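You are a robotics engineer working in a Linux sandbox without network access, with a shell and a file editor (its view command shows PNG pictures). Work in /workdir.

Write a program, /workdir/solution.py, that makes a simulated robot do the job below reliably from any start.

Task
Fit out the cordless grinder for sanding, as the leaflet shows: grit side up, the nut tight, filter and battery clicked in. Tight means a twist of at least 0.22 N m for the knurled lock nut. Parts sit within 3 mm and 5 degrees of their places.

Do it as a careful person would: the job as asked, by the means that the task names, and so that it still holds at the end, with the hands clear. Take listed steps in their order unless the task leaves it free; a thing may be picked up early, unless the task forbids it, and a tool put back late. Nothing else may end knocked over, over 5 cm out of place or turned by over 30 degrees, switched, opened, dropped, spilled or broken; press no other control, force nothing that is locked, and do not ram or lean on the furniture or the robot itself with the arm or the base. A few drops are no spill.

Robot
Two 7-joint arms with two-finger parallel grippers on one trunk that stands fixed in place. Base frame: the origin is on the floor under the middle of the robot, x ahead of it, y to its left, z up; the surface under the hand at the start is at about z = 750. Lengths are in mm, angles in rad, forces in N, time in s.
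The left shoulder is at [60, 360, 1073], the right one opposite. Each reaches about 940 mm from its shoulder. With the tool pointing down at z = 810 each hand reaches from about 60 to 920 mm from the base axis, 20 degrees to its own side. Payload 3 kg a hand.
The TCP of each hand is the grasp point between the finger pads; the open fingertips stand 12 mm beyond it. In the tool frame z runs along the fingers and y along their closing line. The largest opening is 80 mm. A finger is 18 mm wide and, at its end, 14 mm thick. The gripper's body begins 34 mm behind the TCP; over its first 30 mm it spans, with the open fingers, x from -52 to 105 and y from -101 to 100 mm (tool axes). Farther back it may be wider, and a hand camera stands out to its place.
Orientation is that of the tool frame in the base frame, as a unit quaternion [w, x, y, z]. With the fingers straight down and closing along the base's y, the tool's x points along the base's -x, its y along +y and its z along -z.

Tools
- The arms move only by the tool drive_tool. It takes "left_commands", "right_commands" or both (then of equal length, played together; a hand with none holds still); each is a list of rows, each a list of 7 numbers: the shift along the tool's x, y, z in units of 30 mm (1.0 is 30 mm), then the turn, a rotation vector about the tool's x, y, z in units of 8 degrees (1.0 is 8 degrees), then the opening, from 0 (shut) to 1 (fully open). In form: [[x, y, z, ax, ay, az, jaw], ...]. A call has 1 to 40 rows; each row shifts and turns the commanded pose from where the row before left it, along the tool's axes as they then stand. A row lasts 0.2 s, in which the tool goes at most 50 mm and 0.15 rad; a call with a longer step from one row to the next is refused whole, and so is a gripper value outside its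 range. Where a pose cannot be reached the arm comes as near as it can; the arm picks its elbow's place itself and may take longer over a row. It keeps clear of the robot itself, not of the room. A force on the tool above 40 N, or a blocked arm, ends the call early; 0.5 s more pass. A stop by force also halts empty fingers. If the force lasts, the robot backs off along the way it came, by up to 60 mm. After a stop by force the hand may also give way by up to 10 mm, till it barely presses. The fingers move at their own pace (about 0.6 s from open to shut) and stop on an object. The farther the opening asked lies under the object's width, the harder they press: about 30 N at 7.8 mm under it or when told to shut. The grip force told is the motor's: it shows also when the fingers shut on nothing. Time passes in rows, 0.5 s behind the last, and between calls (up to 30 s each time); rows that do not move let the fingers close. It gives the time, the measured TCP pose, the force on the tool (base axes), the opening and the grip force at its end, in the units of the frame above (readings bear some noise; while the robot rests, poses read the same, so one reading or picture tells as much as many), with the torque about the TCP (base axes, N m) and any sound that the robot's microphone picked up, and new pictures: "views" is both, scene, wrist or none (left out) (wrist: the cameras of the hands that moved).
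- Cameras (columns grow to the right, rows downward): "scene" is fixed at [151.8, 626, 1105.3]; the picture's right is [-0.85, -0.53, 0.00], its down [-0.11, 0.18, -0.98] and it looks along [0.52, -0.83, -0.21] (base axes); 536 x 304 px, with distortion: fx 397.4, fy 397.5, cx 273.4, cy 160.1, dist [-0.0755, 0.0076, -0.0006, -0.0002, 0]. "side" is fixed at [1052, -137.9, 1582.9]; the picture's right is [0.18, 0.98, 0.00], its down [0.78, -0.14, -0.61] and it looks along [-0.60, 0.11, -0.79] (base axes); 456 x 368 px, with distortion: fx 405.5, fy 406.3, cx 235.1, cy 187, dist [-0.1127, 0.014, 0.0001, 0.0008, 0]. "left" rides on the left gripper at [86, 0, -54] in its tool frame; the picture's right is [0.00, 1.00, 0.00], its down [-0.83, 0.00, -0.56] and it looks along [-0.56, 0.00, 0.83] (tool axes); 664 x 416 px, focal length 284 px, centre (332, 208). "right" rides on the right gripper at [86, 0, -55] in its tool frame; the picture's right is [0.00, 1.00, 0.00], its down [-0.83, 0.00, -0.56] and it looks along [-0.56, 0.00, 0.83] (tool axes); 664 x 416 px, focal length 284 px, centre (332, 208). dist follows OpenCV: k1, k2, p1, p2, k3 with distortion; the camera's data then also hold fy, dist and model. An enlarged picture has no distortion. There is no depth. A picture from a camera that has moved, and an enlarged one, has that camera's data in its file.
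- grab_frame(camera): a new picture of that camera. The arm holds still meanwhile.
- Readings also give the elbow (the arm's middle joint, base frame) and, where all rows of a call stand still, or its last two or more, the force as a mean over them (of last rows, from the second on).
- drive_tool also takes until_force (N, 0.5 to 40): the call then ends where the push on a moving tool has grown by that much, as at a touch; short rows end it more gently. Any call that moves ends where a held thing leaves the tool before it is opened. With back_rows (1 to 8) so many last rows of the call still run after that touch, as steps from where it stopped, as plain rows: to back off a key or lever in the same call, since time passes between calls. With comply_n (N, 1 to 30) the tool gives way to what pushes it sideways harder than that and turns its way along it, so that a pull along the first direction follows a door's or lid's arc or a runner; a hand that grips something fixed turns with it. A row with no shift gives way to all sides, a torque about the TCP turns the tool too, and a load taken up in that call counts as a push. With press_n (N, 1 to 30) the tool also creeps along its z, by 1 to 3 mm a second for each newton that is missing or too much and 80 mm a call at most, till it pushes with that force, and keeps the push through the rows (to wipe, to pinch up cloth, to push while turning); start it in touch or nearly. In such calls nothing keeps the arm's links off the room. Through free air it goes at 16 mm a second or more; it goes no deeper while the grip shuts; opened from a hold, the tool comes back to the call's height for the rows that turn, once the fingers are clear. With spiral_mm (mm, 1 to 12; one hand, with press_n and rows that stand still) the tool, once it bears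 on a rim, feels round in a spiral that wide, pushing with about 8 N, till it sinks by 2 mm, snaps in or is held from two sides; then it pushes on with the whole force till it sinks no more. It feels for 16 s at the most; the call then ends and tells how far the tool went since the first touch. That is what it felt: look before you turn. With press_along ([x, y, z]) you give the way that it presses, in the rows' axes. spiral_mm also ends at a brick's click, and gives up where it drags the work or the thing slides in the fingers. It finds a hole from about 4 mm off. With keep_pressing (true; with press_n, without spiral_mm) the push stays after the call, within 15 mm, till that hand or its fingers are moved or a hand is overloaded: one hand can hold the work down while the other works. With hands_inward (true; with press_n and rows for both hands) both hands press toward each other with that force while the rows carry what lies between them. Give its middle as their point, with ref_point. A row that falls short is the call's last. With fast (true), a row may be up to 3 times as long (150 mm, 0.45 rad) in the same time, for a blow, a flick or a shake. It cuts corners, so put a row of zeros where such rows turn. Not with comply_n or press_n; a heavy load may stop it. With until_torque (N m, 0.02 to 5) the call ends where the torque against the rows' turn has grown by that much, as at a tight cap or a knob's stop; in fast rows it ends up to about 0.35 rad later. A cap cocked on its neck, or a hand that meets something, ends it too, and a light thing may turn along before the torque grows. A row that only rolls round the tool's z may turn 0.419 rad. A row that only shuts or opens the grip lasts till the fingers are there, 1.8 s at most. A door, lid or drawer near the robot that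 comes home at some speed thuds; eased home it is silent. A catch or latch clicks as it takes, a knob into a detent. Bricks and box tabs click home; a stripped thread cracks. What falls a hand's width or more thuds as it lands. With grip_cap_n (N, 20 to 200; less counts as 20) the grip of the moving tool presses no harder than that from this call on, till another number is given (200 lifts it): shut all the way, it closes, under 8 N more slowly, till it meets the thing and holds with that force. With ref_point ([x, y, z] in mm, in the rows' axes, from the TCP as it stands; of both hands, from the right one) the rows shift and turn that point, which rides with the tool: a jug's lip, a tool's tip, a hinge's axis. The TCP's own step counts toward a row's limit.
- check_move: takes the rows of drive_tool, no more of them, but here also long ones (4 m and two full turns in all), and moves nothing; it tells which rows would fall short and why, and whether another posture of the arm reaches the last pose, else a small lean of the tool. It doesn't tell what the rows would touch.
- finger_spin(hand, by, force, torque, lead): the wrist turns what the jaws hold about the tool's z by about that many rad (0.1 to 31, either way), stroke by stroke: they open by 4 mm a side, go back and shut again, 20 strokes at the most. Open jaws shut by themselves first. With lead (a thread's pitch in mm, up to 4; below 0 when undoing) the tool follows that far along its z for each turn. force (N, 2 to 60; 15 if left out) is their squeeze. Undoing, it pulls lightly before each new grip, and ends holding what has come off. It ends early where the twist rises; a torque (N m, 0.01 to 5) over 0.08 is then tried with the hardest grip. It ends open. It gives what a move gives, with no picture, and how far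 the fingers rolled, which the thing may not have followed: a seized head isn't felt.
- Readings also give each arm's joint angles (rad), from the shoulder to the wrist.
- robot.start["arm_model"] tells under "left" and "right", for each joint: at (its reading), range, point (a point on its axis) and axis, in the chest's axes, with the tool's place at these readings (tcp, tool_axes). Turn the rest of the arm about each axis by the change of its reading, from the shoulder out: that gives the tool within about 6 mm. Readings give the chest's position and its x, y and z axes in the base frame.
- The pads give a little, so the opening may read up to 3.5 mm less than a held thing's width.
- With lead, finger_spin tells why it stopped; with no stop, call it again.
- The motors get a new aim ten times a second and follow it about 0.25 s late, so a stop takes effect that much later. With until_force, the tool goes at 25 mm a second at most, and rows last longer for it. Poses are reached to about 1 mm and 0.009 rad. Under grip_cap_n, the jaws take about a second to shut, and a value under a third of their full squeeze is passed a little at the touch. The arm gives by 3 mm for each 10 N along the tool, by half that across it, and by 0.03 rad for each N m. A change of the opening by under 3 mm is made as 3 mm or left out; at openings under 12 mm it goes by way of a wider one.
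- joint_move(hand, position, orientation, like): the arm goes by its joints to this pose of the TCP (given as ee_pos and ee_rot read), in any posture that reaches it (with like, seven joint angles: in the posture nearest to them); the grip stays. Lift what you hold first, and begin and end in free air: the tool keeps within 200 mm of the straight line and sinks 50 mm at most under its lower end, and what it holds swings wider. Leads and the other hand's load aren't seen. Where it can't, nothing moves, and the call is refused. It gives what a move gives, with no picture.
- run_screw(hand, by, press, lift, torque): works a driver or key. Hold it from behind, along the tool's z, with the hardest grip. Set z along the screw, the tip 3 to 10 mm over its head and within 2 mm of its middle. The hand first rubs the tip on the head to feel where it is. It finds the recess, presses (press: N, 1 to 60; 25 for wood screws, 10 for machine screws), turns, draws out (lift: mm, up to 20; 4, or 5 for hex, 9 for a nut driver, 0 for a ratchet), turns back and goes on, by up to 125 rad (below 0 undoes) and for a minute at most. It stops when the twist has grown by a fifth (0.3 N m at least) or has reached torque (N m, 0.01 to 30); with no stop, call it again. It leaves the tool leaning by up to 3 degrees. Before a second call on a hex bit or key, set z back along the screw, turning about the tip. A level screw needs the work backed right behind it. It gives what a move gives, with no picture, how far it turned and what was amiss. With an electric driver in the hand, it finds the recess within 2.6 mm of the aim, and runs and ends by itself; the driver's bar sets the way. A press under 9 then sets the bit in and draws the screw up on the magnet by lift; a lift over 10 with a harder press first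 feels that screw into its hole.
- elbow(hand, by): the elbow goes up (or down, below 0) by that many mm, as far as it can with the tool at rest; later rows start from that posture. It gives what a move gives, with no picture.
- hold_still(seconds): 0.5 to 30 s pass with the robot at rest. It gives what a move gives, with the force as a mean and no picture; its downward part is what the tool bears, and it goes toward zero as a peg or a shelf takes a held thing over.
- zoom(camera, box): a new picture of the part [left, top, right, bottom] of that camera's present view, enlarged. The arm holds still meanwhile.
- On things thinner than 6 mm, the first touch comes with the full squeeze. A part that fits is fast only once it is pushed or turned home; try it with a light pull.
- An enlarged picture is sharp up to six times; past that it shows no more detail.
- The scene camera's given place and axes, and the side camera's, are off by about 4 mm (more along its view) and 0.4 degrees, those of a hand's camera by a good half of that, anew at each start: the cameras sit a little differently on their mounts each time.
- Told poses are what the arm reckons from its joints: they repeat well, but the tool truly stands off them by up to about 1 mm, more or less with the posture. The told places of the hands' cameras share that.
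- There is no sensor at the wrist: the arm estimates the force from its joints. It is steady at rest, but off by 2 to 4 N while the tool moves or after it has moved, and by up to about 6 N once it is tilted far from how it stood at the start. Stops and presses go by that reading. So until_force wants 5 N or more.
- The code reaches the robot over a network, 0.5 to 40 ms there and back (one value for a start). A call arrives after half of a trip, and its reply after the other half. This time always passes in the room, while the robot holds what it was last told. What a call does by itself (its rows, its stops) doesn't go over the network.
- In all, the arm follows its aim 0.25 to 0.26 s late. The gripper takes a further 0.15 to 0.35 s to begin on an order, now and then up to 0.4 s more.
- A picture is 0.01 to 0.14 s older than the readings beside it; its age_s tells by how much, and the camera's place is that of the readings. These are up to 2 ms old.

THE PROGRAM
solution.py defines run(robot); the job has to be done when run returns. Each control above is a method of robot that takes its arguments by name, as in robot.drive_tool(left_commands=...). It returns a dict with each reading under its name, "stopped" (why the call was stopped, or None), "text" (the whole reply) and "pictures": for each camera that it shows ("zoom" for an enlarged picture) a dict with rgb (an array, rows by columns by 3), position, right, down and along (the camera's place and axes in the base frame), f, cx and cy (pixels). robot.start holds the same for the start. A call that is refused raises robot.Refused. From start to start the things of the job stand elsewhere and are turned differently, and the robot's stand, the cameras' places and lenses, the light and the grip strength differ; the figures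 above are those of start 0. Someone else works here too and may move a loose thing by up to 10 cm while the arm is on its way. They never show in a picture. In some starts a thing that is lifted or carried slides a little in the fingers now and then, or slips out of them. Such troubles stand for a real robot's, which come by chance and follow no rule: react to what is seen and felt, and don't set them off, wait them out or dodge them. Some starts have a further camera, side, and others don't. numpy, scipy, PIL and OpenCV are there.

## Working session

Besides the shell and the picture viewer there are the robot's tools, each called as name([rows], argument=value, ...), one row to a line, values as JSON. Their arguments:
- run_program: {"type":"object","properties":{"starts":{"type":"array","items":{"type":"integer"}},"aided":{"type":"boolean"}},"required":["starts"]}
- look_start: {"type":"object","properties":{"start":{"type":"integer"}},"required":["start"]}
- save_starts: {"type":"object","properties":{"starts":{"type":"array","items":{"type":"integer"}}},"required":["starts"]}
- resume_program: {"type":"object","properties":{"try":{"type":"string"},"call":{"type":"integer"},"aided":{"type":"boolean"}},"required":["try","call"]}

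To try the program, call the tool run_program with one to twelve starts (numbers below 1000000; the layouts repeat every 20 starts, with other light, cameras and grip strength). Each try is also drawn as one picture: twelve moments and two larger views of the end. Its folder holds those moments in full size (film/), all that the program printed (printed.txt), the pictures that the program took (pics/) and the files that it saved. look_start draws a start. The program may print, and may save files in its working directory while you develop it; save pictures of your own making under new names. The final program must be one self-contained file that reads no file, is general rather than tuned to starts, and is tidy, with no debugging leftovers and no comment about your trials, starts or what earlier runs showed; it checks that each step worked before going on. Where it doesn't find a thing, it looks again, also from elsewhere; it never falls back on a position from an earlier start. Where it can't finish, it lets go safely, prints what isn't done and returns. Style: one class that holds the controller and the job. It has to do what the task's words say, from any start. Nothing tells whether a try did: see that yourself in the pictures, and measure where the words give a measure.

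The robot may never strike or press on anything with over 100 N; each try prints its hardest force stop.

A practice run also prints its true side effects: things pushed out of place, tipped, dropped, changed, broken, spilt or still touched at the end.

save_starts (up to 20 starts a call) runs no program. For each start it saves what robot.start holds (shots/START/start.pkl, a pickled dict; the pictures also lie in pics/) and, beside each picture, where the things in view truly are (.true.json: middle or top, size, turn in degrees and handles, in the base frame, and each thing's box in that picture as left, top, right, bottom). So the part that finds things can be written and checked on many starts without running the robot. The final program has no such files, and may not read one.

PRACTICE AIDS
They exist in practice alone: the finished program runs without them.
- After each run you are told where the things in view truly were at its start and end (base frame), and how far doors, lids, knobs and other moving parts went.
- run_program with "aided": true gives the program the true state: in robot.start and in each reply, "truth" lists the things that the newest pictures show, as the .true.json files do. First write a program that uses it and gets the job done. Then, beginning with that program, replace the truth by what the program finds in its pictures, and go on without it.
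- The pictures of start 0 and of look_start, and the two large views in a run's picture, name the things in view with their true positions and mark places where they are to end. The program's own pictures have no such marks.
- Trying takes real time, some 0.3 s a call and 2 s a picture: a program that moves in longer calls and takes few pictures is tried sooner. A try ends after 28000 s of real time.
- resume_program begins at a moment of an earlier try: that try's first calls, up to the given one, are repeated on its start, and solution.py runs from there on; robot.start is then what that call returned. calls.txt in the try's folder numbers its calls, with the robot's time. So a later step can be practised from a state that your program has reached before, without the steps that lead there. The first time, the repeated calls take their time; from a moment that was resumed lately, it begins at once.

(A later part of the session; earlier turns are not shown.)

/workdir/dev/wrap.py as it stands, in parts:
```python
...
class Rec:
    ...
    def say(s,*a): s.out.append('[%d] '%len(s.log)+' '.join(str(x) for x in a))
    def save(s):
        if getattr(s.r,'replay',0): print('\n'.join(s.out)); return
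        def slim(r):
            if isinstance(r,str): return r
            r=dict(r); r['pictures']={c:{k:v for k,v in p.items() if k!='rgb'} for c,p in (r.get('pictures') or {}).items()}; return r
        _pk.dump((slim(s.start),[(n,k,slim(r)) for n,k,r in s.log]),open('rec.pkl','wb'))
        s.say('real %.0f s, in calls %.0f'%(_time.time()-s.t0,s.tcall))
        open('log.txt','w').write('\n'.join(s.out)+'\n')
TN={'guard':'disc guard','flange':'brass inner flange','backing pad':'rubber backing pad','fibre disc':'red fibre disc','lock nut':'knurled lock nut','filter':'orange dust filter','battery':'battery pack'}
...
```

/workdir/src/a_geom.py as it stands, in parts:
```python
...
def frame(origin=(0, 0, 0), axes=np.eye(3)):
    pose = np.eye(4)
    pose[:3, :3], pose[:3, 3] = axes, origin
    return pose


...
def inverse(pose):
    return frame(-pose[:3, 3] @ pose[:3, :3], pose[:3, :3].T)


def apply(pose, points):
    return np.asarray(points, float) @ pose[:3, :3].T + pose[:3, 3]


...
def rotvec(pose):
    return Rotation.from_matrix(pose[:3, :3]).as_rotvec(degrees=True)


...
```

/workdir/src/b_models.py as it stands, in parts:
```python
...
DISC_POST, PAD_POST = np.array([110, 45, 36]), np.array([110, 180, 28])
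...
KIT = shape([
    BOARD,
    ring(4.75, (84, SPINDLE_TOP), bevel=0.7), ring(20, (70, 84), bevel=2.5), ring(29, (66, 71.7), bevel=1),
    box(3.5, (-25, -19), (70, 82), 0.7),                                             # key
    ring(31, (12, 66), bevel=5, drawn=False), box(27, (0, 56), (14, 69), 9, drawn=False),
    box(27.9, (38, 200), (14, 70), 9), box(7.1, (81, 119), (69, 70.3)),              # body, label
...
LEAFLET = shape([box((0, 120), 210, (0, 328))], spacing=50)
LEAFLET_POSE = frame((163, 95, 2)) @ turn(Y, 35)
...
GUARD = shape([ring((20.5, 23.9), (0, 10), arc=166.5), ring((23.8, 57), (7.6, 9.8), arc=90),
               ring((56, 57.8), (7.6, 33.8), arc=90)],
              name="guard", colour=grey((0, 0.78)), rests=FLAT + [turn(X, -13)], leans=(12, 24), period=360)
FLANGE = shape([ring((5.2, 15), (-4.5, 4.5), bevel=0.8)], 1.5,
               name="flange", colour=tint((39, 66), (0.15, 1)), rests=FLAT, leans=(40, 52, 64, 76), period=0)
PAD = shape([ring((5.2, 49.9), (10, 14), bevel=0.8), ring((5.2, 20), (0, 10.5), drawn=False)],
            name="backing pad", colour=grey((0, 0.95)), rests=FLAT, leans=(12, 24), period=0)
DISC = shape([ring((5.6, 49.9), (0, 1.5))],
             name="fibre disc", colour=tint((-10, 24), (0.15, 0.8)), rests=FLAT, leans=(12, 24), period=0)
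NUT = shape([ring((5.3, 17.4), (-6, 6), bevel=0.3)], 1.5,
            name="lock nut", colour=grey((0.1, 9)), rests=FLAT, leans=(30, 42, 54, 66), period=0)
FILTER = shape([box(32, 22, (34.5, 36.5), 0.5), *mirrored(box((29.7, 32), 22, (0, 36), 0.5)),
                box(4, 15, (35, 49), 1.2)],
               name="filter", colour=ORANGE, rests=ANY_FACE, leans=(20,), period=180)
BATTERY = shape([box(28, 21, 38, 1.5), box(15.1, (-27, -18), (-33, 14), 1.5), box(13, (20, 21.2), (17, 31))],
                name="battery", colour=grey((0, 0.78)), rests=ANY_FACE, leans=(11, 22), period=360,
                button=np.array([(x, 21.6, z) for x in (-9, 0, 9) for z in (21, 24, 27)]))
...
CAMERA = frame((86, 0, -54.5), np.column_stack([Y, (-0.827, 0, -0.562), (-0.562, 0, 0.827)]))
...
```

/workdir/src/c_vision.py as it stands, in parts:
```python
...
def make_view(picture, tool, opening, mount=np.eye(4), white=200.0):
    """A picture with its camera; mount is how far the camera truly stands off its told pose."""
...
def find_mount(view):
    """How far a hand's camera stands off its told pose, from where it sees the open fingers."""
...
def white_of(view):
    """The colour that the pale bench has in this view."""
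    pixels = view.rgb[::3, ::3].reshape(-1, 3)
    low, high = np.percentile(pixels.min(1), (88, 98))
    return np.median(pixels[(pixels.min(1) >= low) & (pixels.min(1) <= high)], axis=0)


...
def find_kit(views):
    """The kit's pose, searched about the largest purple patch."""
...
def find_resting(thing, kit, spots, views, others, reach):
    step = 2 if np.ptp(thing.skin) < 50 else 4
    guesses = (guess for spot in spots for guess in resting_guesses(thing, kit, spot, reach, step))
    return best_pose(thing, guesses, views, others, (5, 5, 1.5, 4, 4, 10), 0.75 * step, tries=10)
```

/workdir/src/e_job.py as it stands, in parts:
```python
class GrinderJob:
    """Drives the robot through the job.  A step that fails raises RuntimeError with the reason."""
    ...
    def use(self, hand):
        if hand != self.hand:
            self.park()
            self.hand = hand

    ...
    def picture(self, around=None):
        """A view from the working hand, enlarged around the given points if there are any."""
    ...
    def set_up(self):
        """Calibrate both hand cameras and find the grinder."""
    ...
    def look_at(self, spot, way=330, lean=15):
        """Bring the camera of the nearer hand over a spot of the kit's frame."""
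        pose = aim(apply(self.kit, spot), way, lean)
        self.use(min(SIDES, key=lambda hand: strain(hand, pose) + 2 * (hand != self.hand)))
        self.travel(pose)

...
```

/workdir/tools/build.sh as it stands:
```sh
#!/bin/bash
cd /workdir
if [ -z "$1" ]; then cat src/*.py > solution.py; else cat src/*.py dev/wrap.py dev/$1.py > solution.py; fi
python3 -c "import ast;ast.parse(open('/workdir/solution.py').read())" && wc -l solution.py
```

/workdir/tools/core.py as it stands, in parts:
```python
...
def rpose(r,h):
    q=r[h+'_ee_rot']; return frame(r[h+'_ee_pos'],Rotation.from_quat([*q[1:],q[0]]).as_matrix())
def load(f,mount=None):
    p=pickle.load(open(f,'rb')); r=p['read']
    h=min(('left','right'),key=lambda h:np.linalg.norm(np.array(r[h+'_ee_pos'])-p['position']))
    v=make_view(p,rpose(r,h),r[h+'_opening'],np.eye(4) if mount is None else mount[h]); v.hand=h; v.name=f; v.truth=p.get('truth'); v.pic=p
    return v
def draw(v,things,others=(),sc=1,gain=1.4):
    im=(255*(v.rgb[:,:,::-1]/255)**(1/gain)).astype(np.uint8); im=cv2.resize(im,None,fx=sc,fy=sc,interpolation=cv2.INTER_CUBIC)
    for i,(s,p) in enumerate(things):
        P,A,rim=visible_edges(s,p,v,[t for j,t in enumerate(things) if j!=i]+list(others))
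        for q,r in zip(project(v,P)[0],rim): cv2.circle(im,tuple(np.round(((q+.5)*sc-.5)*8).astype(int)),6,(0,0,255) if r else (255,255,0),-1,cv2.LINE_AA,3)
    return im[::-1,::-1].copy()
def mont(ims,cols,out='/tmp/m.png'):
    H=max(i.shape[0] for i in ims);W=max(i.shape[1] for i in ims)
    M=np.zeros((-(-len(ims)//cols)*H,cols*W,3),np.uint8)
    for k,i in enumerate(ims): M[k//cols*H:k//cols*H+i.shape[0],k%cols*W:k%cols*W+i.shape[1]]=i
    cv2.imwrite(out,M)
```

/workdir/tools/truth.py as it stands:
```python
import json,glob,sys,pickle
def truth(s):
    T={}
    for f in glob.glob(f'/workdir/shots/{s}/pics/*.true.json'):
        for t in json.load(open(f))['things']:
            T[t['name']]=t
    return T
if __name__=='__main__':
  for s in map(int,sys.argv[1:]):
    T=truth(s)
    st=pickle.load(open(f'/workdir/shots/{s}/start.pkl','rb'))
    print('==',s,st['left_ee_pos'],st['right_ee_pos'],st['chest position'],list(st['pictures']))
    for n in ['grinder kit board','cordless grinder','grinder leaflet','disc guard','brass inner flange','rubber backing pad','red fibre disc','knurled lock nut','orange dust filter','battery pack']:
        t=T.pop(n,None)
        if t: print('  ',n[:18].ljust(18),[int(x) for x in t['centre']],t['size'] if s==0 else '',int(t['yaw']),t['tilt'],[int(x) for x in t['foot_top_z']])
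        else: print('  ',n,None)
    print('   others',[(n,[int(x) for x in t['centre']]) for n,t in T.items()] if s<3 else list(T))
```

View /tmp/m.png

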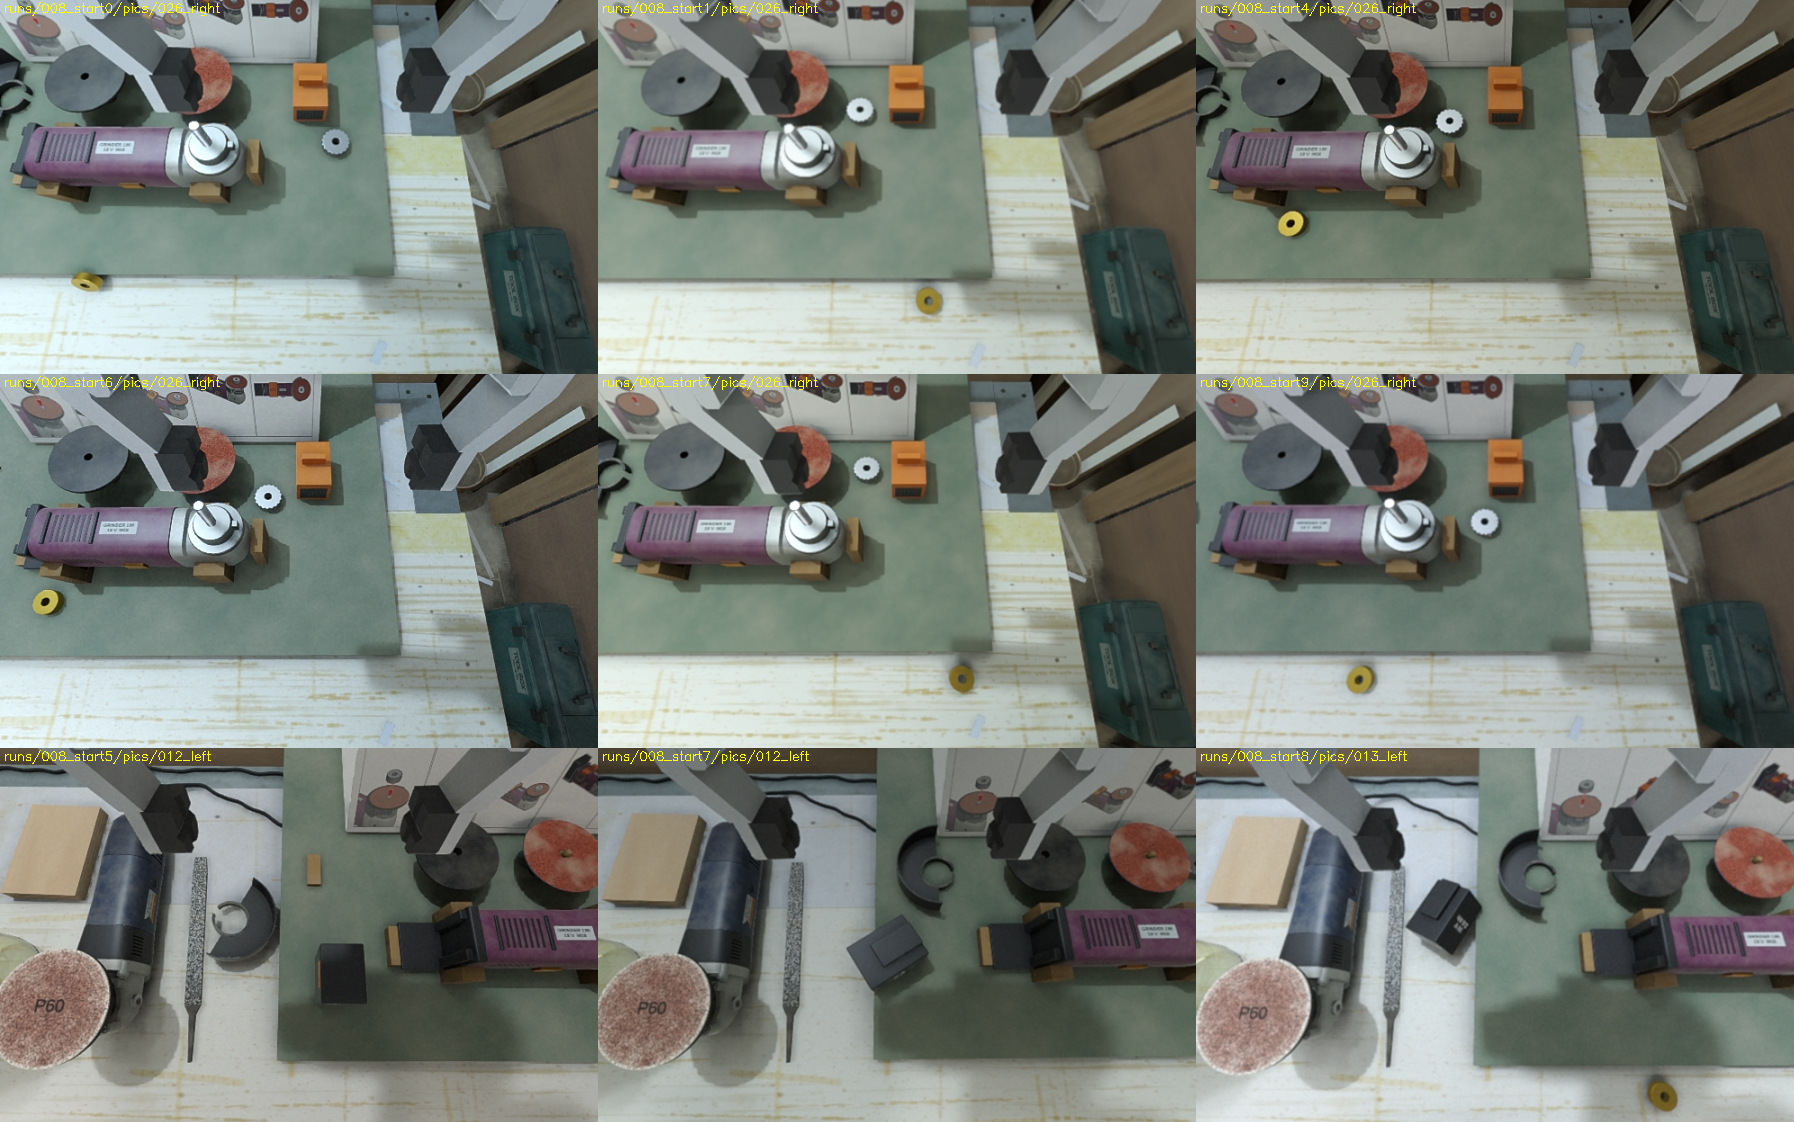

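```bash
cd /workdir && sed -i "s/if getattr(s.r,'replay',0): print/if 'replay' in vars(s.r): print/" dev/wrap.py && cat > dev/m_collect.py <<'E'
def main(rb):
    j=GrinderJob(rb); j.set_up(); rb.say('kit',j.kit[:3,3],rotvec(j.kit))
    j.use('left')
    for spot,parts in [((20,370,0),(BATTERY,GUARD)),((-60,120,0),(FLANGE,)),((-20,-90,0),(FILTER,NUT))]:
        j.look_at(spot); v=j.picture()
        for p in parts:
            r=np.ptp(p.skin,axis=0).max()/2
            j.picture(np.array(rb.truth[TN[p.name]]['centre'])+r*np.vstack([np.eye(3),-np.eye(3)]))
E
tools/build.sh m_collect
```

```text
832 solution.py
```

run_program(starts=[10,11,12,13,14,15,16,17,18,19], aided=true)

```text
start 10: the program ran to its end; ended at 16 s after 24 calls; force stops 0; side effects: none; picture: runs/009_start10/film.png
truly, at the start (base frame, mm): disc guard middle [760.0, 197.0, 785.0], turned -90.0 degrees; brass inner flange middle [507.0, -97.0, 754.0], turned 177.0 degrees; rubber backing pad middle [765.0, 50.0, 803.0], turned -90.0 degrees; red fibre disc middle [765.0, -85.0, 805.0], turned -90.0 degrees; knurled lock nut middle [620.0, -227.0, 774.0], turned -78.0 degrees; orange dust filter middle [760.0, -235.0, 793.0], turned -90.0 degrees; battery pack middle [634.0, 281.0, 788.0], turned 90.0 degrees; cordless grinder middle [654.0, -21.0, 833.0], turned -90.0 degrees; used sanding disc middle [585.0, 455.0, 851.0], turned -90.0 degrees; grinder pad middle [585.0, 455.0, 844.0], turned to 0.0 degrees (shut 0.0, open 360.0); laminate chip middle [440.0, -315.0, 751.0], turned -30.0 degrees; flat file middle [655.0, 375.0, 752.0], turned 3.0 degrees; glue spreader middle [625.0, 605.0, 1021.0], turned -65.0 degrees; angle grinder middle [706.0, 455.0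, 786.0], turned -180.0 degrees; grinder kit board middle [770.0, -35.0, 785.0], turned -90.0 degrees
truly, at the end (base frame, mm): disc guard middle [760.0, 197.0, 785.0], turned -90.0 degrees; brass inner flange middle [507.0, -97.0, 754.0], turned 177.0 degrees; rubber backing pad middle [765.0, 50.0, 803.0], turned -90.0 degrees; red fibre disc middle [765.0, -85.0, 805.0], turned -90.0 degrees; knurled lock nut middle [620.0, -227.0, 774.0], turned -78.0 degrees; orange dust filter middle [760.0, -235.0, 793.0], turned -90.0 degrees; battery pack middle [634.0, 281.0, 788.0], turned 90.0 degrees; cordless grinder middle [654.0, -21.0, 833.0], turned -90.0 degrees; laminate chip middle [440.0, -315.0, 751.0], turned -30.0 degrees; laminate chip middle [770.0, -350.0, 751.0], turned 50.0 degrees; grinder kit board middle [770.0, -35.0, 785.0], turned -90.0 degrees; glue spreader middle [625.0, 605.0, 1021.0], turned -65.0 degrees; used sanding disc middle [585.0, 455.0, 851.0], turned -90.0 degrees; grinder pad middle [585.0, 455.0, 844.0], turned to 0.0 degrees (shut 0.0, open 360.0); grinder leaflet middle [916.0, -35.0, 901.0], turned -90.0 degrees; cut-off glue bottle middle [625.0, 605.0, 885.0], turned -90.0 degrees
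truly, parts that move: grinder pad turns from 0 (shut) to 360 (open) degrees: 0 at the start, 0 to 0 on the way, 0 at the end

start 11: the program ran to its end; ended at 16 s after 24 calls; force stops 0; side effects: none; picture: runs/009_start11/film.png
truly, at the start (base frame, mm): disc guard middle [710.0, 197.0, 785.0], turned -90.0 degrees; brass inner flange middle [552.0, -294.0, 772.0], turned 109.0 degrees; rubber backing pad middle [715.0, 50.0, 803.0], turned -90.0 degrees; red fibre disc middle [715.0, -85.0, 805.0], turned -90.0 degrees; knurled lock nut middle [610.0, -250.0, 774.0], turned -90.0 degrees; orange dust filter middle [710.0, -235.0, 793.0], turned -90.0 degrees; battery pack middle [692.0, 294.0, 785.0], turned 90.0 degrees; used sanding disc middle [535.0, 455.0, 851.0], turned -90.0 degrees; cordless grinder middle [604.0, -21.0, 833.0], turned -90.0 degrees; grinder pad middle [535.0, 455.0, 844.0], turned to 0.0 degrees (shut 0.0, open 360.0); glue spreader middle [575.0, 605.0, 1021.0], turned -65.0 degrees; grinder kit board middle [720.0, -35.0, 785.0], turned -90.0 degrees; grinder leaflet middle [866.0, -35.0, 901.0], turned -90.0 degrees; flat file middle [605.0, 375.0, 752.0], turned 3.0 degrees; angle grinder middle [656.0, 455.0, 786.0], turned 180.0 degrees; cut-off glue bottle middle [575.0, 605.0, 885.0], turned -90.0 degrees
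truly, at the end (base frame, mm): disc guard middle [710.0, 197.0, 785.0], turned -90.0 degrees; brass inner flange middle [552.0, -294.0, 772.0], turned 109.0 degrees; rubber backing pad middle [715.0, 50.0, 803.0], turned -90.0 degrees; red fibre disc middle [715.0, -85.0, 805.0], turned -90.0 degrees; knurled lock nut middle [610.0, -250.0, 774.0], turned -90.0 degrees; orange dust filter middle [710.0, -235.0, 793.0], turned -90.0 degrees; battery pack middle [692.0, 294.0, 785.0], turned 90.0 degrees; cordless grinder middle [604.0, -21.0, 833.0], turned -90.0 degrees; glue spreader middle [575.0, 605.0, 1021.0], turned -65.0 degrees; laminate chip middle [390.0, -315.0, 751.0], turned -30.0 degrees; laminate chip middle [720.0, -350.0, 751.0], turned 50.0 degrees; used sanding disc middle [535.0, 455.0, 851.0], turned -90.0 degrees; grinder kit board middle [720.0, -35.0, 785.0], turned -90.0 degrees; grinder pad middle [535.0, 455.0, 844.0], turned to 0.0 degrees (shut 0.0, open 360.0); grinder leaflet middle [866.0, -35.0, 901.0], turned -90.0 degrees; cut-off glue bottle middle [575.0, 605.0, 885.0], turned -90.0 degrees
truly, parts that move: grinder pad turns from 0 (shut) to 360 (open) degrees: 0 at the start, 0 to 0 on the way, 0 at the end

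start 12: the program ran to its end; ended at 17 s after 24 calls; force stops 0; side effects: none; picture: runs/009_start12/film.png
truly, at the start (base frame, mm): disc guard middle [580.0, 239.0, 774.0], turned 93.0 degrees; brass inner flange middle [491.0, -279.0, 772.0], turned -45.0 degrees; rubber backing pad middle [715.0, 0.0, 803.0], turned -90.0 degrees; red fibre disc middle [715.0, -135.0, 805.0], turned -90.0 degrees; knurled lock nut middle [640.0, -252.0, 774.0], turned -164.0 degrees; orange dust filter middle [710.0, -285.0, 793.0], turned -90.0 degrees; battery pack middle [565.0, 147.0, 806.0], turned -90.0 degrees; cordless grinder middle [604.0, -71.0, 833.0], turned -90.0 degrees; used sanding disc middle [535.0, 405.0, 851.0], turned -90.0 degrees; grinder pad middle [535.0, 405.0, 844.0], turned to 0.0 degrees (shut 0.0, open 360.0); flat file middle [605.0, 325.0, 752.0], turned 3.0 degrees; angle grinder middle [656.0, 405.0, 786.0], turned -180.0 degrees; glue spreader middle [575.0, 555.0, 1021.0], turned -65.0 degrees; grinder kit board middle [720.0, -85.0, 785.0], turned -90.0 degrees; cut-off glue bottle middle [575.0, 555.0, 885.0], turned -90.0 degrees; laminate chip middle [720.0, -400.0, 751.0], turned 50.0 degrees
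truly, at the end (base frame, mm): disc guard middle [580.0, 239.0, 774.0], turned 93.0 degrees; brass inner flange middle [491.0, -279.0, 772.0], turned -45.0 degrees; rubber backing pad middle [715.0, 0.0, 803.0], turned -90.0 degrees; red fibre disc middle [715.0, -135.0, 805.0], turned -90.0 degrees; knurled lock nut middle [640.0, -252.0, 774.0], turned -164.0 degrees; orange dust filter middle [710.0, -285.0, 793.0], turned -90.0 degrees; battery pack middle [565.0, 147.0, 806.0], turned -90.0 degrees; cordless grinder middle [604.0, -71.0, 833.0], turned -90.0 degrees; glue spreader middle [575.0, 555.0, 1021.0], turned -65.0 degrees; laminate chip middle [390.0, -365.0, 751.0], turned -30.0 degrees; used sanding disc middle [535.0, 405.0, 851.0], turned -90.0 degrees; laminate chip middle [720.0, -400.0, 751.0], turned 50.0 degrees; grinder pad middle [535.0, 405.0, 844.0], turned to 0.0 degrees (shut 0.0, open 360.0); grinder kit board middle [720.0, -85.0, 785.0], turned -90.0 degrees; cut-off glue bottle middle [575.0, 555.0, 885.0], turned -90.0 degrees; grinder leaflet middle [866.0, -85.0, 901.0], turned -90.0 degrees
truly, parts that move: grinder pad turns from 0 (shut) to 360 (open) degrees: 0 at the start, 0 to 0 on the way, 0 at the end

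start 13: the program ran to its end; ended at 17 s after 24 calls; force stops 0; side effects: none; picture: runs/009_start13/film.png
truly, at the start (base frame, mm): disc guard middle [710.0, 247.0, 785.0], turned -90.0 degrees; brass inner flange middle [438.0, -175.0, 754.0], turned 7.0 degrees; rubber backing pad middle [715.0, 100.0, 803.0], turned -90.0 degrees; red fibre disc middle [715.0, -35.0, 805.0], turned -90.0 degrees; knurled lock nut middle [620.0, -162.0, 774.0], turned -69.0 degrees; orange dust filter middle [710.0, -185.0, 792.0], turned -90.0 degrees; battery pack middle [565.0, 247.0, 806.0], turned -90.0 degrees; used sanding disc middle [535.0, 505.0, 851.0], turned -90.0 degrees; grinder pad middle [535.0, 505.0, 844.0], turned to 0.0 degrees (shut 0.0, open 360.0); cordless grinder middle [604.0, 29.0, 833.0], turned -90.0 degrees; angle grinder middle [656.0, 505.0, 786.0], turned 180.0 degrees; flat file middle [605.0, 425.0, 752.0], turned 3.0 degrees; grinder switch middle [633.0, 539.0, 780.0], slid to 0.0 (shut 0.0, open 11.0); cut-off glue bottle middle [575.0, 655.0, 885.0], turned -90.0 degrees; laminate chip middle [720.0, -300.0, 751.0], turned 50.0 degrees; grinder kit board middle [720.0, 15.0, 785.0], turned -90.0 degrees
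truly, at the end (base frame, mm): disc guard middle [710.0, 247.0, 785.0], turned -90.0 degrees; brass inner flange middle [438.0, -175.0, 754.0], turned 7.0 degrees; rubber backing pad middle [715.0, 100.0, 803.0], turned -90.0 degrees; red fibre disc middle [715.0, -35.0, 805.0], turned -90.0 degrees; knurled lock nut middle [620.0, -162.0, 774.0], turned -69.0 degrees; orange dust filter middle [710.0, -185.0, 792.0], turned -90.0 degrees; battery pack middle [565.0, 247.0, 806.0], turned -90.0 degrees; cordless grinder middle [604.0, 29.0, 833.0], turned -90.0 degrees; laminate chip middle [390.0, -265.0, 751.0], turned -30.0 degrees; laminate chip middle [720.0, -300.0, 751.0], turned 50.0 degrees; grinder kit board middle [720.0, 15.0, 785.0], turned -90.0 degrees; used sanding disc middle [535.0, 505.0, 851.0], turned -90.0 degrees; grinder pad middle [535.0, 505.0, 844.0], turned to 0.0 degrees (shut 0.0, open 360.0); grinder leaflet middle [866.0, 15.0, 901.0], turned -90.0 degrees; cut-off glue bottle middle [575.0, 655.0, 885.0], turned -90.0 degrees
truly, parts that move: grinder pad turns from 0 (shut) to 360 (open) degrees: 0 at the start, 0 to 0 on the way, 0 at the end; grinder switch slides from 0 (shut) to 11 (open) mm: 0 at the start, 0 to 0 on the way, 0 at the end

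start 14: the program ran to its end; ended at 16 s after 24 calls; force stops 0; side effects: none; picture: runs/009_start14/film.png
truly, at the start (base frame, mm): disc guard middle [672.0, 233.0, 785.0], turned 148.0 degrees; brass inner flange middle [489.0, -238.0, 772.0], turned 59.0 degrees; rubber backing pad middle [715.0, 50.0, 803.0], turned -90.0 degrees; red fibre disc middle [715.0, -85.0, 805.0], turned -90.0 degrees; knurled lock nut middle [633.0, -200.0, 774.0], turned 155.0 degrees; orange dust filter middle [710.0, -235.0, 792.0], turned -90.0 degrees; battery pack middle [565.0, 197.0, 806.0], turned -90.0 degrees; glue spreader middle [575.0, 605.0, 1021.0], turned -65.0 degrees; used sanding disc middle [535.0, 455.0, 851.0], turned -90.0 degrees; grinder pad middle [535.0, 455.0, 844.0], turned to 0.0 degrees (shut 0.0, open 360.0); cordless grinder middle [604.0, -21.0, 833.0], turned -90.0 degrees; cut-off glue bottle middle [575.0, 605.0, 885.0], turned -90.0 degrees; angle grinder middle [656.0, 455.0, 786.0], turned 180.0 degrees; flat file middle [605.0, 375.0, 752.0], turned 3.0 degrees; grinder switch middle [633.0, 489.0, 780.0], slid to 0.0 (shut 0.0, open 11.0); grinder kit board middle [720.0, -35.0, 785.0], turned -90.0 degrees
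truly, at the end (base frame, mm): disc guard middle [672.0, 233.0, 785.0], turned 148.0 degrees; brass inner flange middle [489.0, -238.0, 772.0], turned 59.0 degrees; rubber backing pad middle [715.0, 50.0, 803.0], turned -90.0 degrees; red fibre disc middle [715.0, -85.0, 805.0], turned -90.0 degrees; knurled lock nut middle [633.0, -200.0, 774.0], turned 155.0 degrees; orange dust filter middle [710.0, -235.0, 792.0], turned -90.0 degrees; battery pack middle [565.0, 197.0, 806.0], turned -90.0 degrees; cordless grinder middle [604.0, -21.0, 833.0], turned -90.0 degrees; glue spreader middle [575.0, 605.0, 1021.0], turned -65.0 degrees; laminate chip middle [390.0, -315.0, 751.0], turned -30.0 degrees; laminate chip middle [720.0, -350.0, 751.0], turned 50.0 degrees; used sanding disc middle [535.0, 455.0, 851.0], turned -90.0 degrees; grinder pad middle [535.0, 455.0, 844.0], turned to 0.0 degrees (shut 0.0, open 360.0); grinder kit board middle [720.0, -35.0, 785.0], turned -90.0 degrees; grinder leaflet middle [866.0, -35.0, 901.0], turned -90.0 degrees; cut-off glue bottle middle [575.0, 605.0, 885.0], turned -90.0 degrees
truly, parts that move: grinder pad turns from 0 (shut) to 360 (open) degrees: 0 at the start, 0 to 0 on the way, 0 at the end; grinder switch slides from 0 (shut) to 11 (open) mm: 0 at the start, 0 to 0 on the way, 0 at the end

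start 15: the program ran to its end; ended at 19 s after 24 calls; force stops 0; side effects: none; picture: runs/009_start15/film.png
truly, at the start (base frame, mm): disc guard middle [662.0, 292.0, 774.0], turned -92.0 degrees; brass inner flange middle [493.0, -62.0, 754.0], turned -47.0 degrees; rubber backing pad middle [765.0, 50.0, 803.0], turned -90.0 degrees; red fibre disc middle [765.0, -85.0, 805.0], turned -90.0 degrees; knurled lock nut middle [660.0, -250.0, 774.0], turned -90.0 degrees; orange dust filter middle [760.0, -235.0, 793.0], turned -90.0 degrees; battery pack middle [654.0, 188.0, 792.0], turned -159.0 degrees; used sanding disc middle [585.0, 455.0, 851.0], turned -90.0 degrees; grinder pad middle [585.0, 455.0, 844.0], turned to 0.0 degrees (shut 0.0, open 360.0); cordless grinder middle [654.0, -21.0, 833.0], turned -90.0 degrees; flat file middle [655.0, 375.0, 752.0], turned 3.0 degrees; glue spreader middle [625.0, 605.0, 1021.0], turned -65.0 degrees; angle grinder middle [706.0, 455.0, 786.0], turned 180.0 degrees; grinder kit board middle [770.0, -35.0, 785.0], turned -90.0 degrees; laminate chip middle [770.0, -350.0, 751.0], turned 50.0 degrees; grinder leaflet middle [916.0, -35.0, 901.0], turned -90.0 degrees
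truly, at the end (base frame, mm): disc guard middle [662.0, 292.0, 774.0], turned -92.0 degrees; brass inner flange middle [493.0, -62.0, 754.0], turned -47.0 degrees; rubber backing pad middle [765.0, 50.0, 803.0], turned -90.0 degrees; red fibre disc middle [765.0, -85.0, 805.0], turned -90.0 degrees; knurled lock nut middle [660.0, -250.0, 774.0], turned -90.0 degrees; orange dust filter middle [760.0, -235.0, 793.0], turned -90.0 degrees; battery pack middle [654.0, 188.0, 792.0], turned -159.0 degrees; cordless grinder middle [654.0, -21.0, 833.0], turned -90.0 degrees; laminate chip middle [440.0, -315.0, 751.0], turned -30.0 degrees; laminate chip middle [770.0, -350.0, 751.0], turned 50.0 degrees; grinder kit board middle [770.0, -35.0, 785.0], turned -90.0 degrees; glue spreader middle [625.0, 605.0, 1021.0], turned -65.0 degrees; used sanding disc middle [585.0, 455.0, 851.0], turned -90.0 degrees; grinder pad middle [585.0, 455.0, 844.0], turned to 0.0 degrees (shut 0.0, open 360.0); grinder leaflet middle [916.0, -35.0, 901.0], turned -90.0 degrees; cut-off glue bottle middle [625.0, 605.0, 885.0], turned -90.0 degrees
truly, parts that move: grinder pad turns from 0 (shut) to 360 (open) degrees: 0 at the start, 0 to 0 on the way, 0 at the end; grinder switch slides from 0 (shut) to 11 (open) mm: 0 at the start, 0 to 0 on the way, 0 at the end

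start 16: the program ran to its end; ended at 16 s after 24 calls; force stops 0; side effects: none; picture: runs/009_start16/film.png
truly, at the start (base frame, mm): disc guard middle [723.0, 222.0, 785.0], turned -156.0 degrees; brass inner flange middle [568.0, -171.0, 772.0], turned -61.0 degrees; rubber backing pad middle [765.0, 50.0, 803.0], turned -90.0 degrees; red fibre disc middle [765.0, -85.0, 805.0], turned -90.0 degrees; knurled lock nut middle [641.0, -216.0, 774.0], turned 93.0 degrees; orange dust filter middle [760.0, -235.0, 792.0], turned -90.0 degrees; battery pack middle [615.0, 197.0, 806.0], turned -90.0 degrees; used sanding disc middle [585.0, 455.0, 851.0], turned -90.0 degrees; grinder pad middle [585.0, 455.0, 844.0], turned to 0.0 degrees (shut 0.0, open 360.0); glue spreader middle [625.0, 605.0, 1021.0], turned -65.0 degrees; cordless grinder middle [654.0, -21.0, 833.0], turned -90.0 degrees; flat file middle [655.0, 375.0, 752.0], turned 3.0 degrees; angle grinder middle [706.0, 455.0, 786.0], turned 180.0 degrees; cut-off glue bottle middle [625.0, 605.0, 885.0], turned -90.0 degrees; laminate chip middle [525.0, 535.0, 751.0], turned -65.0 degrees; grinder kit board middle [770.0, -35.0, 785.0], turned -90.0 degrees
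truly, at the end (base frame, mm): disc guard middle [723.0, 222.0, 785.0], turned -156.0 degrees; brass inner flange middle [568.0, -171.0, 772.0], turned -61.0 degrees; rubber backing pad middle [765.0, 50.0, 803.0], turned -90.0 degrees; red fibre disc middle [765.0, -85.0, 805.0], turned -90.0 degrees; knurled lock nut middle [641.0, -216.0, 774.0], turned 93.0 degrees; orange dust filter middle [760.0, -235.0, 792.0], turned -90.0 degrees; battery pack middle [615.0, 197.0, 806.0], turned -90.0 degrees; cordless grinder middle [654.0, -21.0, 833.0], turned -90.0 degrees; laminate chip middle [440.0, -315.0, 751.0], turned -30.0 degrees; laminate chip middle [770.0, -350.0, 751.0], turned 50.0 degrees; grinder kit board middle [770.0, -35.0, 785.0], turned -90.0 degrees; glue spreader middle [625.0, 605.0, 1021.0], turned -65.0 degrees; used sanding disc middle [585.0, 455.0, 851.0], turned -90.0 degrees; grinder pad middle [585.0, 455.0, 844.0], turned to 0.0 degrees (shut 0.0, open 360.0); grinder leaflet middle [916.0, -35.0, 901.0], turned -90.0 degrees; cut-off glue bottle middle [625.0, 605.0, 885.0], turned -90.0 degrees
truly, parts that move: grinder pad turns from 0 (shut) to 360 (open) degrees: 0 at the start, 0 to 0 on the way, 0 at the end

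start 17: the program ran to its end; ended at 15 s after 24 calls; force stops 0; side effects: none; picture: runs/009_start17/film.png
truly, at the start (base frame, mm): disc guard middle [710.0, 147.0, 785.0], turned -90.0 degrees; brass inner flange middle [437.0, -192.0, 754.0], turned 162.0 degrees; rubber backing pad middle [715.0, 0.0, 803.0], turned -90.0 degrees; red fibre disc middle [715.0, -135.0, 805.0], turned -90.0 degrees; knurled lock nut middle [628.0, -280.0, 774.0], turned 169.0 degrees; orange dust filter middle [710.0, -285.0, 793.0], turned -90.0 degrees; battery pack middle [618.0, 250.0, 782.0], turned 82.0 degrees; cordless grinder middle [604.0, -71.0, 833.0], turned -90.0 degrees; grinder kit board middle [720.0, -85.0, 785.0], turned -90.0 degrees; used sanding disc middle [535.0, 405.0, 851.0], turned -90.0 degrees; grinder pad middle [535.0, 405.0, 844.0], turned to 0.0 degrees (shut 0.0, open 360.0); grinder leaflet middle [866.0, -85.0, 901.0], turned -90.0 degrees; glue spreader middle [575.0, 555.0, 1021.0], turned -65.0 degrees; flat file middle [605.0, 325.0, 752.0], turned 3.0 degrees; angle grinder middle [656.0, 405.0, 786.0], turned 180.0 degrees; laminate chip middle [720.0, -400.0, 751.0], turned 50.0 degrees
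truly, at the end (base frame, mm): disc guard middle [710.0, 147.0, 785.0], turned -90.0 degrees; brass inner flange middle [437.0, -192.0, 754.0], turned 162.0 degrees; rubber backing pad middle [715.0, 0.0, 803.0], turned -90.0 degrees; red fibre disc middle [715.0, -135.0, 805.0], turned -90.0 degrees; knurled lock nut middle [628.0, -280.0, 774.0], turned 169.0 degrees; orange dust filter middle [710.0, -285.0, 793.0], turned -90.0 degrees; battery pack middle [618.0, 250.0, 782.0], turned 82.0 degrees; cordless grinder middle [604.0, -71.0, 833.0], turned -90.0 degrees; glue spreader middle [575.0, 555.0, 1021.0], turned -65.0 degrees; laminate chip middle [390.0, -365.0, 751.0], turned -30.0 degrees; laminate chip middle [720.0, -400.0, 751.0], turned 50.0 degrees; used sanding disc middle [535.0, 405.0, 851.0], turned -90.0 degrees; grinder pad middle [535.0, 405.0, 844.0], turned to 0.0 degrees (shut 0.0, open 360.0); grinder kit board middle [720.0, -85.0, 785.0], turned -90.0 degrees; cut-off glue bottle middle [575.0, 555.0, 885.0], turned -90.0 degrees; grinder leaflet middle [866.0, -85.0, 901.0], turned -90.0 degrees
truly, parts that move: grinder pad turns from 0 (shut) to 360 (open) degrees: 0 at the start, 0 to 0 on the way, 0 at the end

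start 18: the program ran to its end; ended at 19 s after 24 calls; force stops 0; side effects: none; picture: runs/009_start18/film.png
truly, at the start (base frame, mm): disc guard middle [760.0, 347.0, 785.0], turned -90.0 degrees; brass inner flange middle [510.0, 68.0, 754.0], turned -55.0 degrees; rubber backing pad middle [765.0, 200.0, 803.0], turned -90.0 degrees; red fibre disc middle [765.0, 65.0, 805.0], turned -90.0 degrees; knurled lock nut middle [632.0, -64.0, 774.0], turned -170.0 degrees; orange dust filter middle [760.0, -85.0, 793.0], turned -90.0 degrees; battery pack middle [658.0, 362.0, 792.0], turned 166.0 degrees; cordless grinder middle [654.0, 129.0, 833.0], turned -90.0 degrees; used sanding disc middle [585.0, 605.0, 851.0], turned -90.0 degrees; grinder pad middle [585.0, 605.0, 844.0], turned to 0.0 degrees (shut 0.0, open 360.0); grinder kit board middle [770.0, 115.0, 785.0], turned -90.0 degrees; laminate chip middle [770.0, -200.0, 751.0], turned 50.0 degrees
truly, at the end (base frame, mm): disc guard middle [760.0, 347.0, 785.0], turned -90.0 degrees; brass inner flange middle [510.0, 68.0, 754.0], turned -55.0 degrees; rubber backing pad middle [765.0, 200.0, 803.0], turned -90.0 degrees; red fibre disc middle [765.0, 65.0, 805.0], turned -90.0 degrees; knurled lock nut middle [632.0, -64.0, 774.0], turned -170.0 degrees; orange dust filter middle [760.0, -85.0, 793.0], turned -90.0 degrees; battery pack middle [658.0, 362.0, 792.0], turned 166.0 degrees; cordless grinder middle [654.0, 129.0, 833.0], turned -90.0 degrees; laminate chip middle [440.0, -165.0, 751.0], turned -30.0 degrees; laminate chip middle [770.0, -200.0, 751.0], turned 50.0 degrees; grinder kit board middle [770.0, 115.0, 785.0], turned -90.0 degrees; grinder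 leaflet middle [916.0, 115.0, 901.0], turned -90.0 degrees; used sanding disc middle [585.0, 605.0, 851.0], turned -90.0 degrees; grinder pad middle [585.0, 605.0, 844.0], turned to 0.0 degrees (shut 0.0, open 360.0)
truly, parts that move: grinder pad turns from 0 (shut) to 360 (open) degrees: 0 at the start, 0 to 0 on the way, 0 at the end

start 19: the program ran to its end; ended at 21 s after 24 calls; force stops 0; side effects: none; picture: runs/009_start19/film.png
truly, at the start (base frame, mm): disc guard middle [710.0, 247.0, 785.0], turned -90.0 degrees; brass inner flange middle [504.0, -223.0, 772.0], turned -132.0 degrees; rubber backing pad middle [715.0, 100.0, 803.0], turned -90.0 degrees; red fibre disc middle [715.0, -35.0, 805.0], turned -90.0 degrees; knurled lock nut middle [585.0, -166.0, 774.0], turned 29.0 degrees; orange dust filter middle [710.0, -185.0, 792.0], turned -90.0 degrees; battery pack middle [581.0, 284.0, 792.0], turned 10.0 degrees; used sanding disc middle [535.0, 505.0, 851.0], turned -90.0 degrees; grinder pad middle [535.0, 505.0, 844.0], turned to 0.0 degrees (shut 0.0, open 360.0); glue spreader middle [575.0, 655.0, 1021.0], turned -65.0 degrees; angle grinder middle [656.0, 505.0, 786.0], turned 180.0 degrees; flat file middle [605.0, 425.0, 752.0], turned 3.0 degrees; cut-off glue bottle middle [575.0, 655.0, 885.0], turned -90.0 degrees; cordless grinder middle [604.0, 29.0, 833.0], turned -90.0 degrees; laminate chip middle [475.0, 585.0, 751.0], turned -65.0 degrees; grinder leaflet middle [866.0, 15.0, 901.0], turned -90.0 degrees
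truly, at the end (base frame, mm): disc guard middle [710.0, 247.0, 785.0], turned -90.0 degrees; brass inner flange middle [504.0, -223.0, 772.0], turned -132.0 degrees; rubber backing pad middle [715.0, 100.0, 803.0], turned -90.0 degrees; red fibre disc middle [715.0, -35.0, 805.0], turned -90.0 degrees; knurled lock nut middle [585.0, -166.0, 774.0], turned 29.0 degrees; orange dust filter middle [710.0, -185.0, 792.0], turned -90.0 degrees; battery pack middle [581.0, 284.0, 792.0], turned 10.0 degrees; cordless grinder middle [604.0, 29.0, 833.0], turned -90.0 degrees; laminate chip middle [390.0, -265.0, 751.0], turned -30.0 degrees; laminate chip middle [720.0, -300.0, 751.0], turned 50.0 degrees; grinder kit board middle [720.0, 15.0, 785.0], turned -90.0 degrees; used sanding disc middle [535.0, 505.0, 851.0], turned -90.0 degrees; glue spreader middle [575.0, 655.0, 1021.0], turned -65.0 degrees; grinder pad middle [535.0, 505.0, 844.0], turned to 0.0 degrees (shut 0.0, open 360.0); grinder leaflet middle [866.0, 15.0, 901.0], turned -90.0 degrees; cut-off glue bottle middle [575.0, 655.0, 885.0], turned -90.0 degrees
truly, parts that move: grinder pad turns from 0 (shut) to 360 (open) degrees: 0 at the start, 0 to 0 on the way, 0 at the end
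```

```bash
cd /workdir && cat >> tools/core.py <<'E'

import os
sys.path.insert(0,'/workdir/tools')
from truth import truth
TN={'guard':'disc guard','flange':'brass inner flange','backing pad':'rubber backing pad','fibre disc':'red fibre disc','lock nut':'knurled lock nut','filter':'orange dust filter','battery':'battery pack'}
def run_pics(d):
    """pictures of a run, with readings if there is a record"""
    fs=[f for f in sorted(glob.glob(d+'/pics/*.png'),key=lambda f:int(os.path.basename(f).split('_')[0])) if not os.path.basename(f).startswith('000')]
    out=[]
    if os.path.exists(d+'/rec.pkl'):
        st,log=pickle.load(open(d+'/rec.pkl','rb')); read=dict(st); i=0
        for c,(n,k,r) in enumerate(log):
            if isinstance(r,str): continue
            read.update(r)
            for cam,p in r['pictures'].items():
                h=k['camera']; out.append(Record(file=fs[i],p=p,hand=h,tool=rpose(read,h),opening=read[h+'_opening'],call=c+1,zoom=cam=='zoom',truth={t['name']:t for t in r.get('truth') or []})); i+=1
    else:
        h=None
        for f in fs:
            p=json.load(open(f[:-4]+'.json')); c=f[:-4].split('_')[-1]; h=h if c=='zoom' else c
            cam=frame(p['position'],np.column_stack([p[k] for k in('right','down','along')]))
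            out.append(Record(file=f,p=p,hand=h,tool=cam@inverse(CAMERA),opening=79.9,call=0,zoom=c=='zoom',truth={}))
    return out
def pview(q,cams=None):
    p=dict(q.p); p['rgb']=cv2.imread(q.file)[:,:,::-1]
    v=make_view(p,q.tool,q.opening,**(cams[q.hand] if cams else {})); v.name=q.file; return v
def run_setup(d):
    P=run_pics(d); c=d+'/setup.pkl'
    if not os.path.exists(c):
        cams={}
        for h in('left','right'):
            v=pview([q for q in P if q.hand==h][0]); cams[h]=dict(mount=find_mount(v)[0],white=white_of(v))
        kit=find_kit([pview([q for q in P if q.hand==h][0],cams) for h in cams]).pose
        pickle.dump((cams,kit),open(c,'wb'))
    return (P,*pickle.load(open(c,'rb')))
def fixed(kit): return [(KIT,kit),(LEAFLET,kit@LEAFLET_POSE),(PAD,kit@frame(PAD_POST)),(DISC,kit@frame(DISC_POST))]
E
cat > /tmp/t1.py <<'E'
exec(open('/workdir/tools/core.py').read())
ims=[]
for s in (10,12,14,15,16,13):
    P,cams,kit=run_setup(f'/workdir/runs/009_start{s}')
    v=pview(P[6],cams); t=truth(s)['disc guard']
    f=find_resting(GUARD,kit,[apply(inverse(kit),t['centre'])],[v],fixed(kit),12)
    print(s,f.merit,f.support,apply(inverse(kit)@f.pose,(0,0,0)),rotvec(f.pose),t['tilt'],t['yaw']+90)
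    ims.append(draw(v,[(GUARD,f.pose)],sc=1.5,gain=1.8)[:,180:-180])
mont(ims,3)
E
python3 /tmp/t1.py
```

```text
10 0.6509216664194599 0.6509216664194599 [105.99 309.45  -1.69] [ 2.56 -0.91  1.07] 0 0.0
12 0.7314539331310338 0.7314539331310338 [-25.07 433.66 -14.39] [   1.73  -17.93 -176.16] 10 183.0
14 0.8393955285324584 0.8393955285324584 [ 52.54 372.01  -4.25] [  -1.42   -5.71 -123.32] 0 238.0
15 0.7330315533386937 0.7330315533386937 [  7.44 398.35  -2.88] [-27.94   1.03  -1.66] 24 -2.0
16 0.5997763633461539 0.5997763633461539 [ 46.3  344.2    1.34] [ -6.9  -14.29 -64.64] 0 -66.0
13 0.6966662446981486 0.6966662446981486 [105.53 309.89  -1.5 ] [ 2.5  -0.93  0.92] 0 0.0
```

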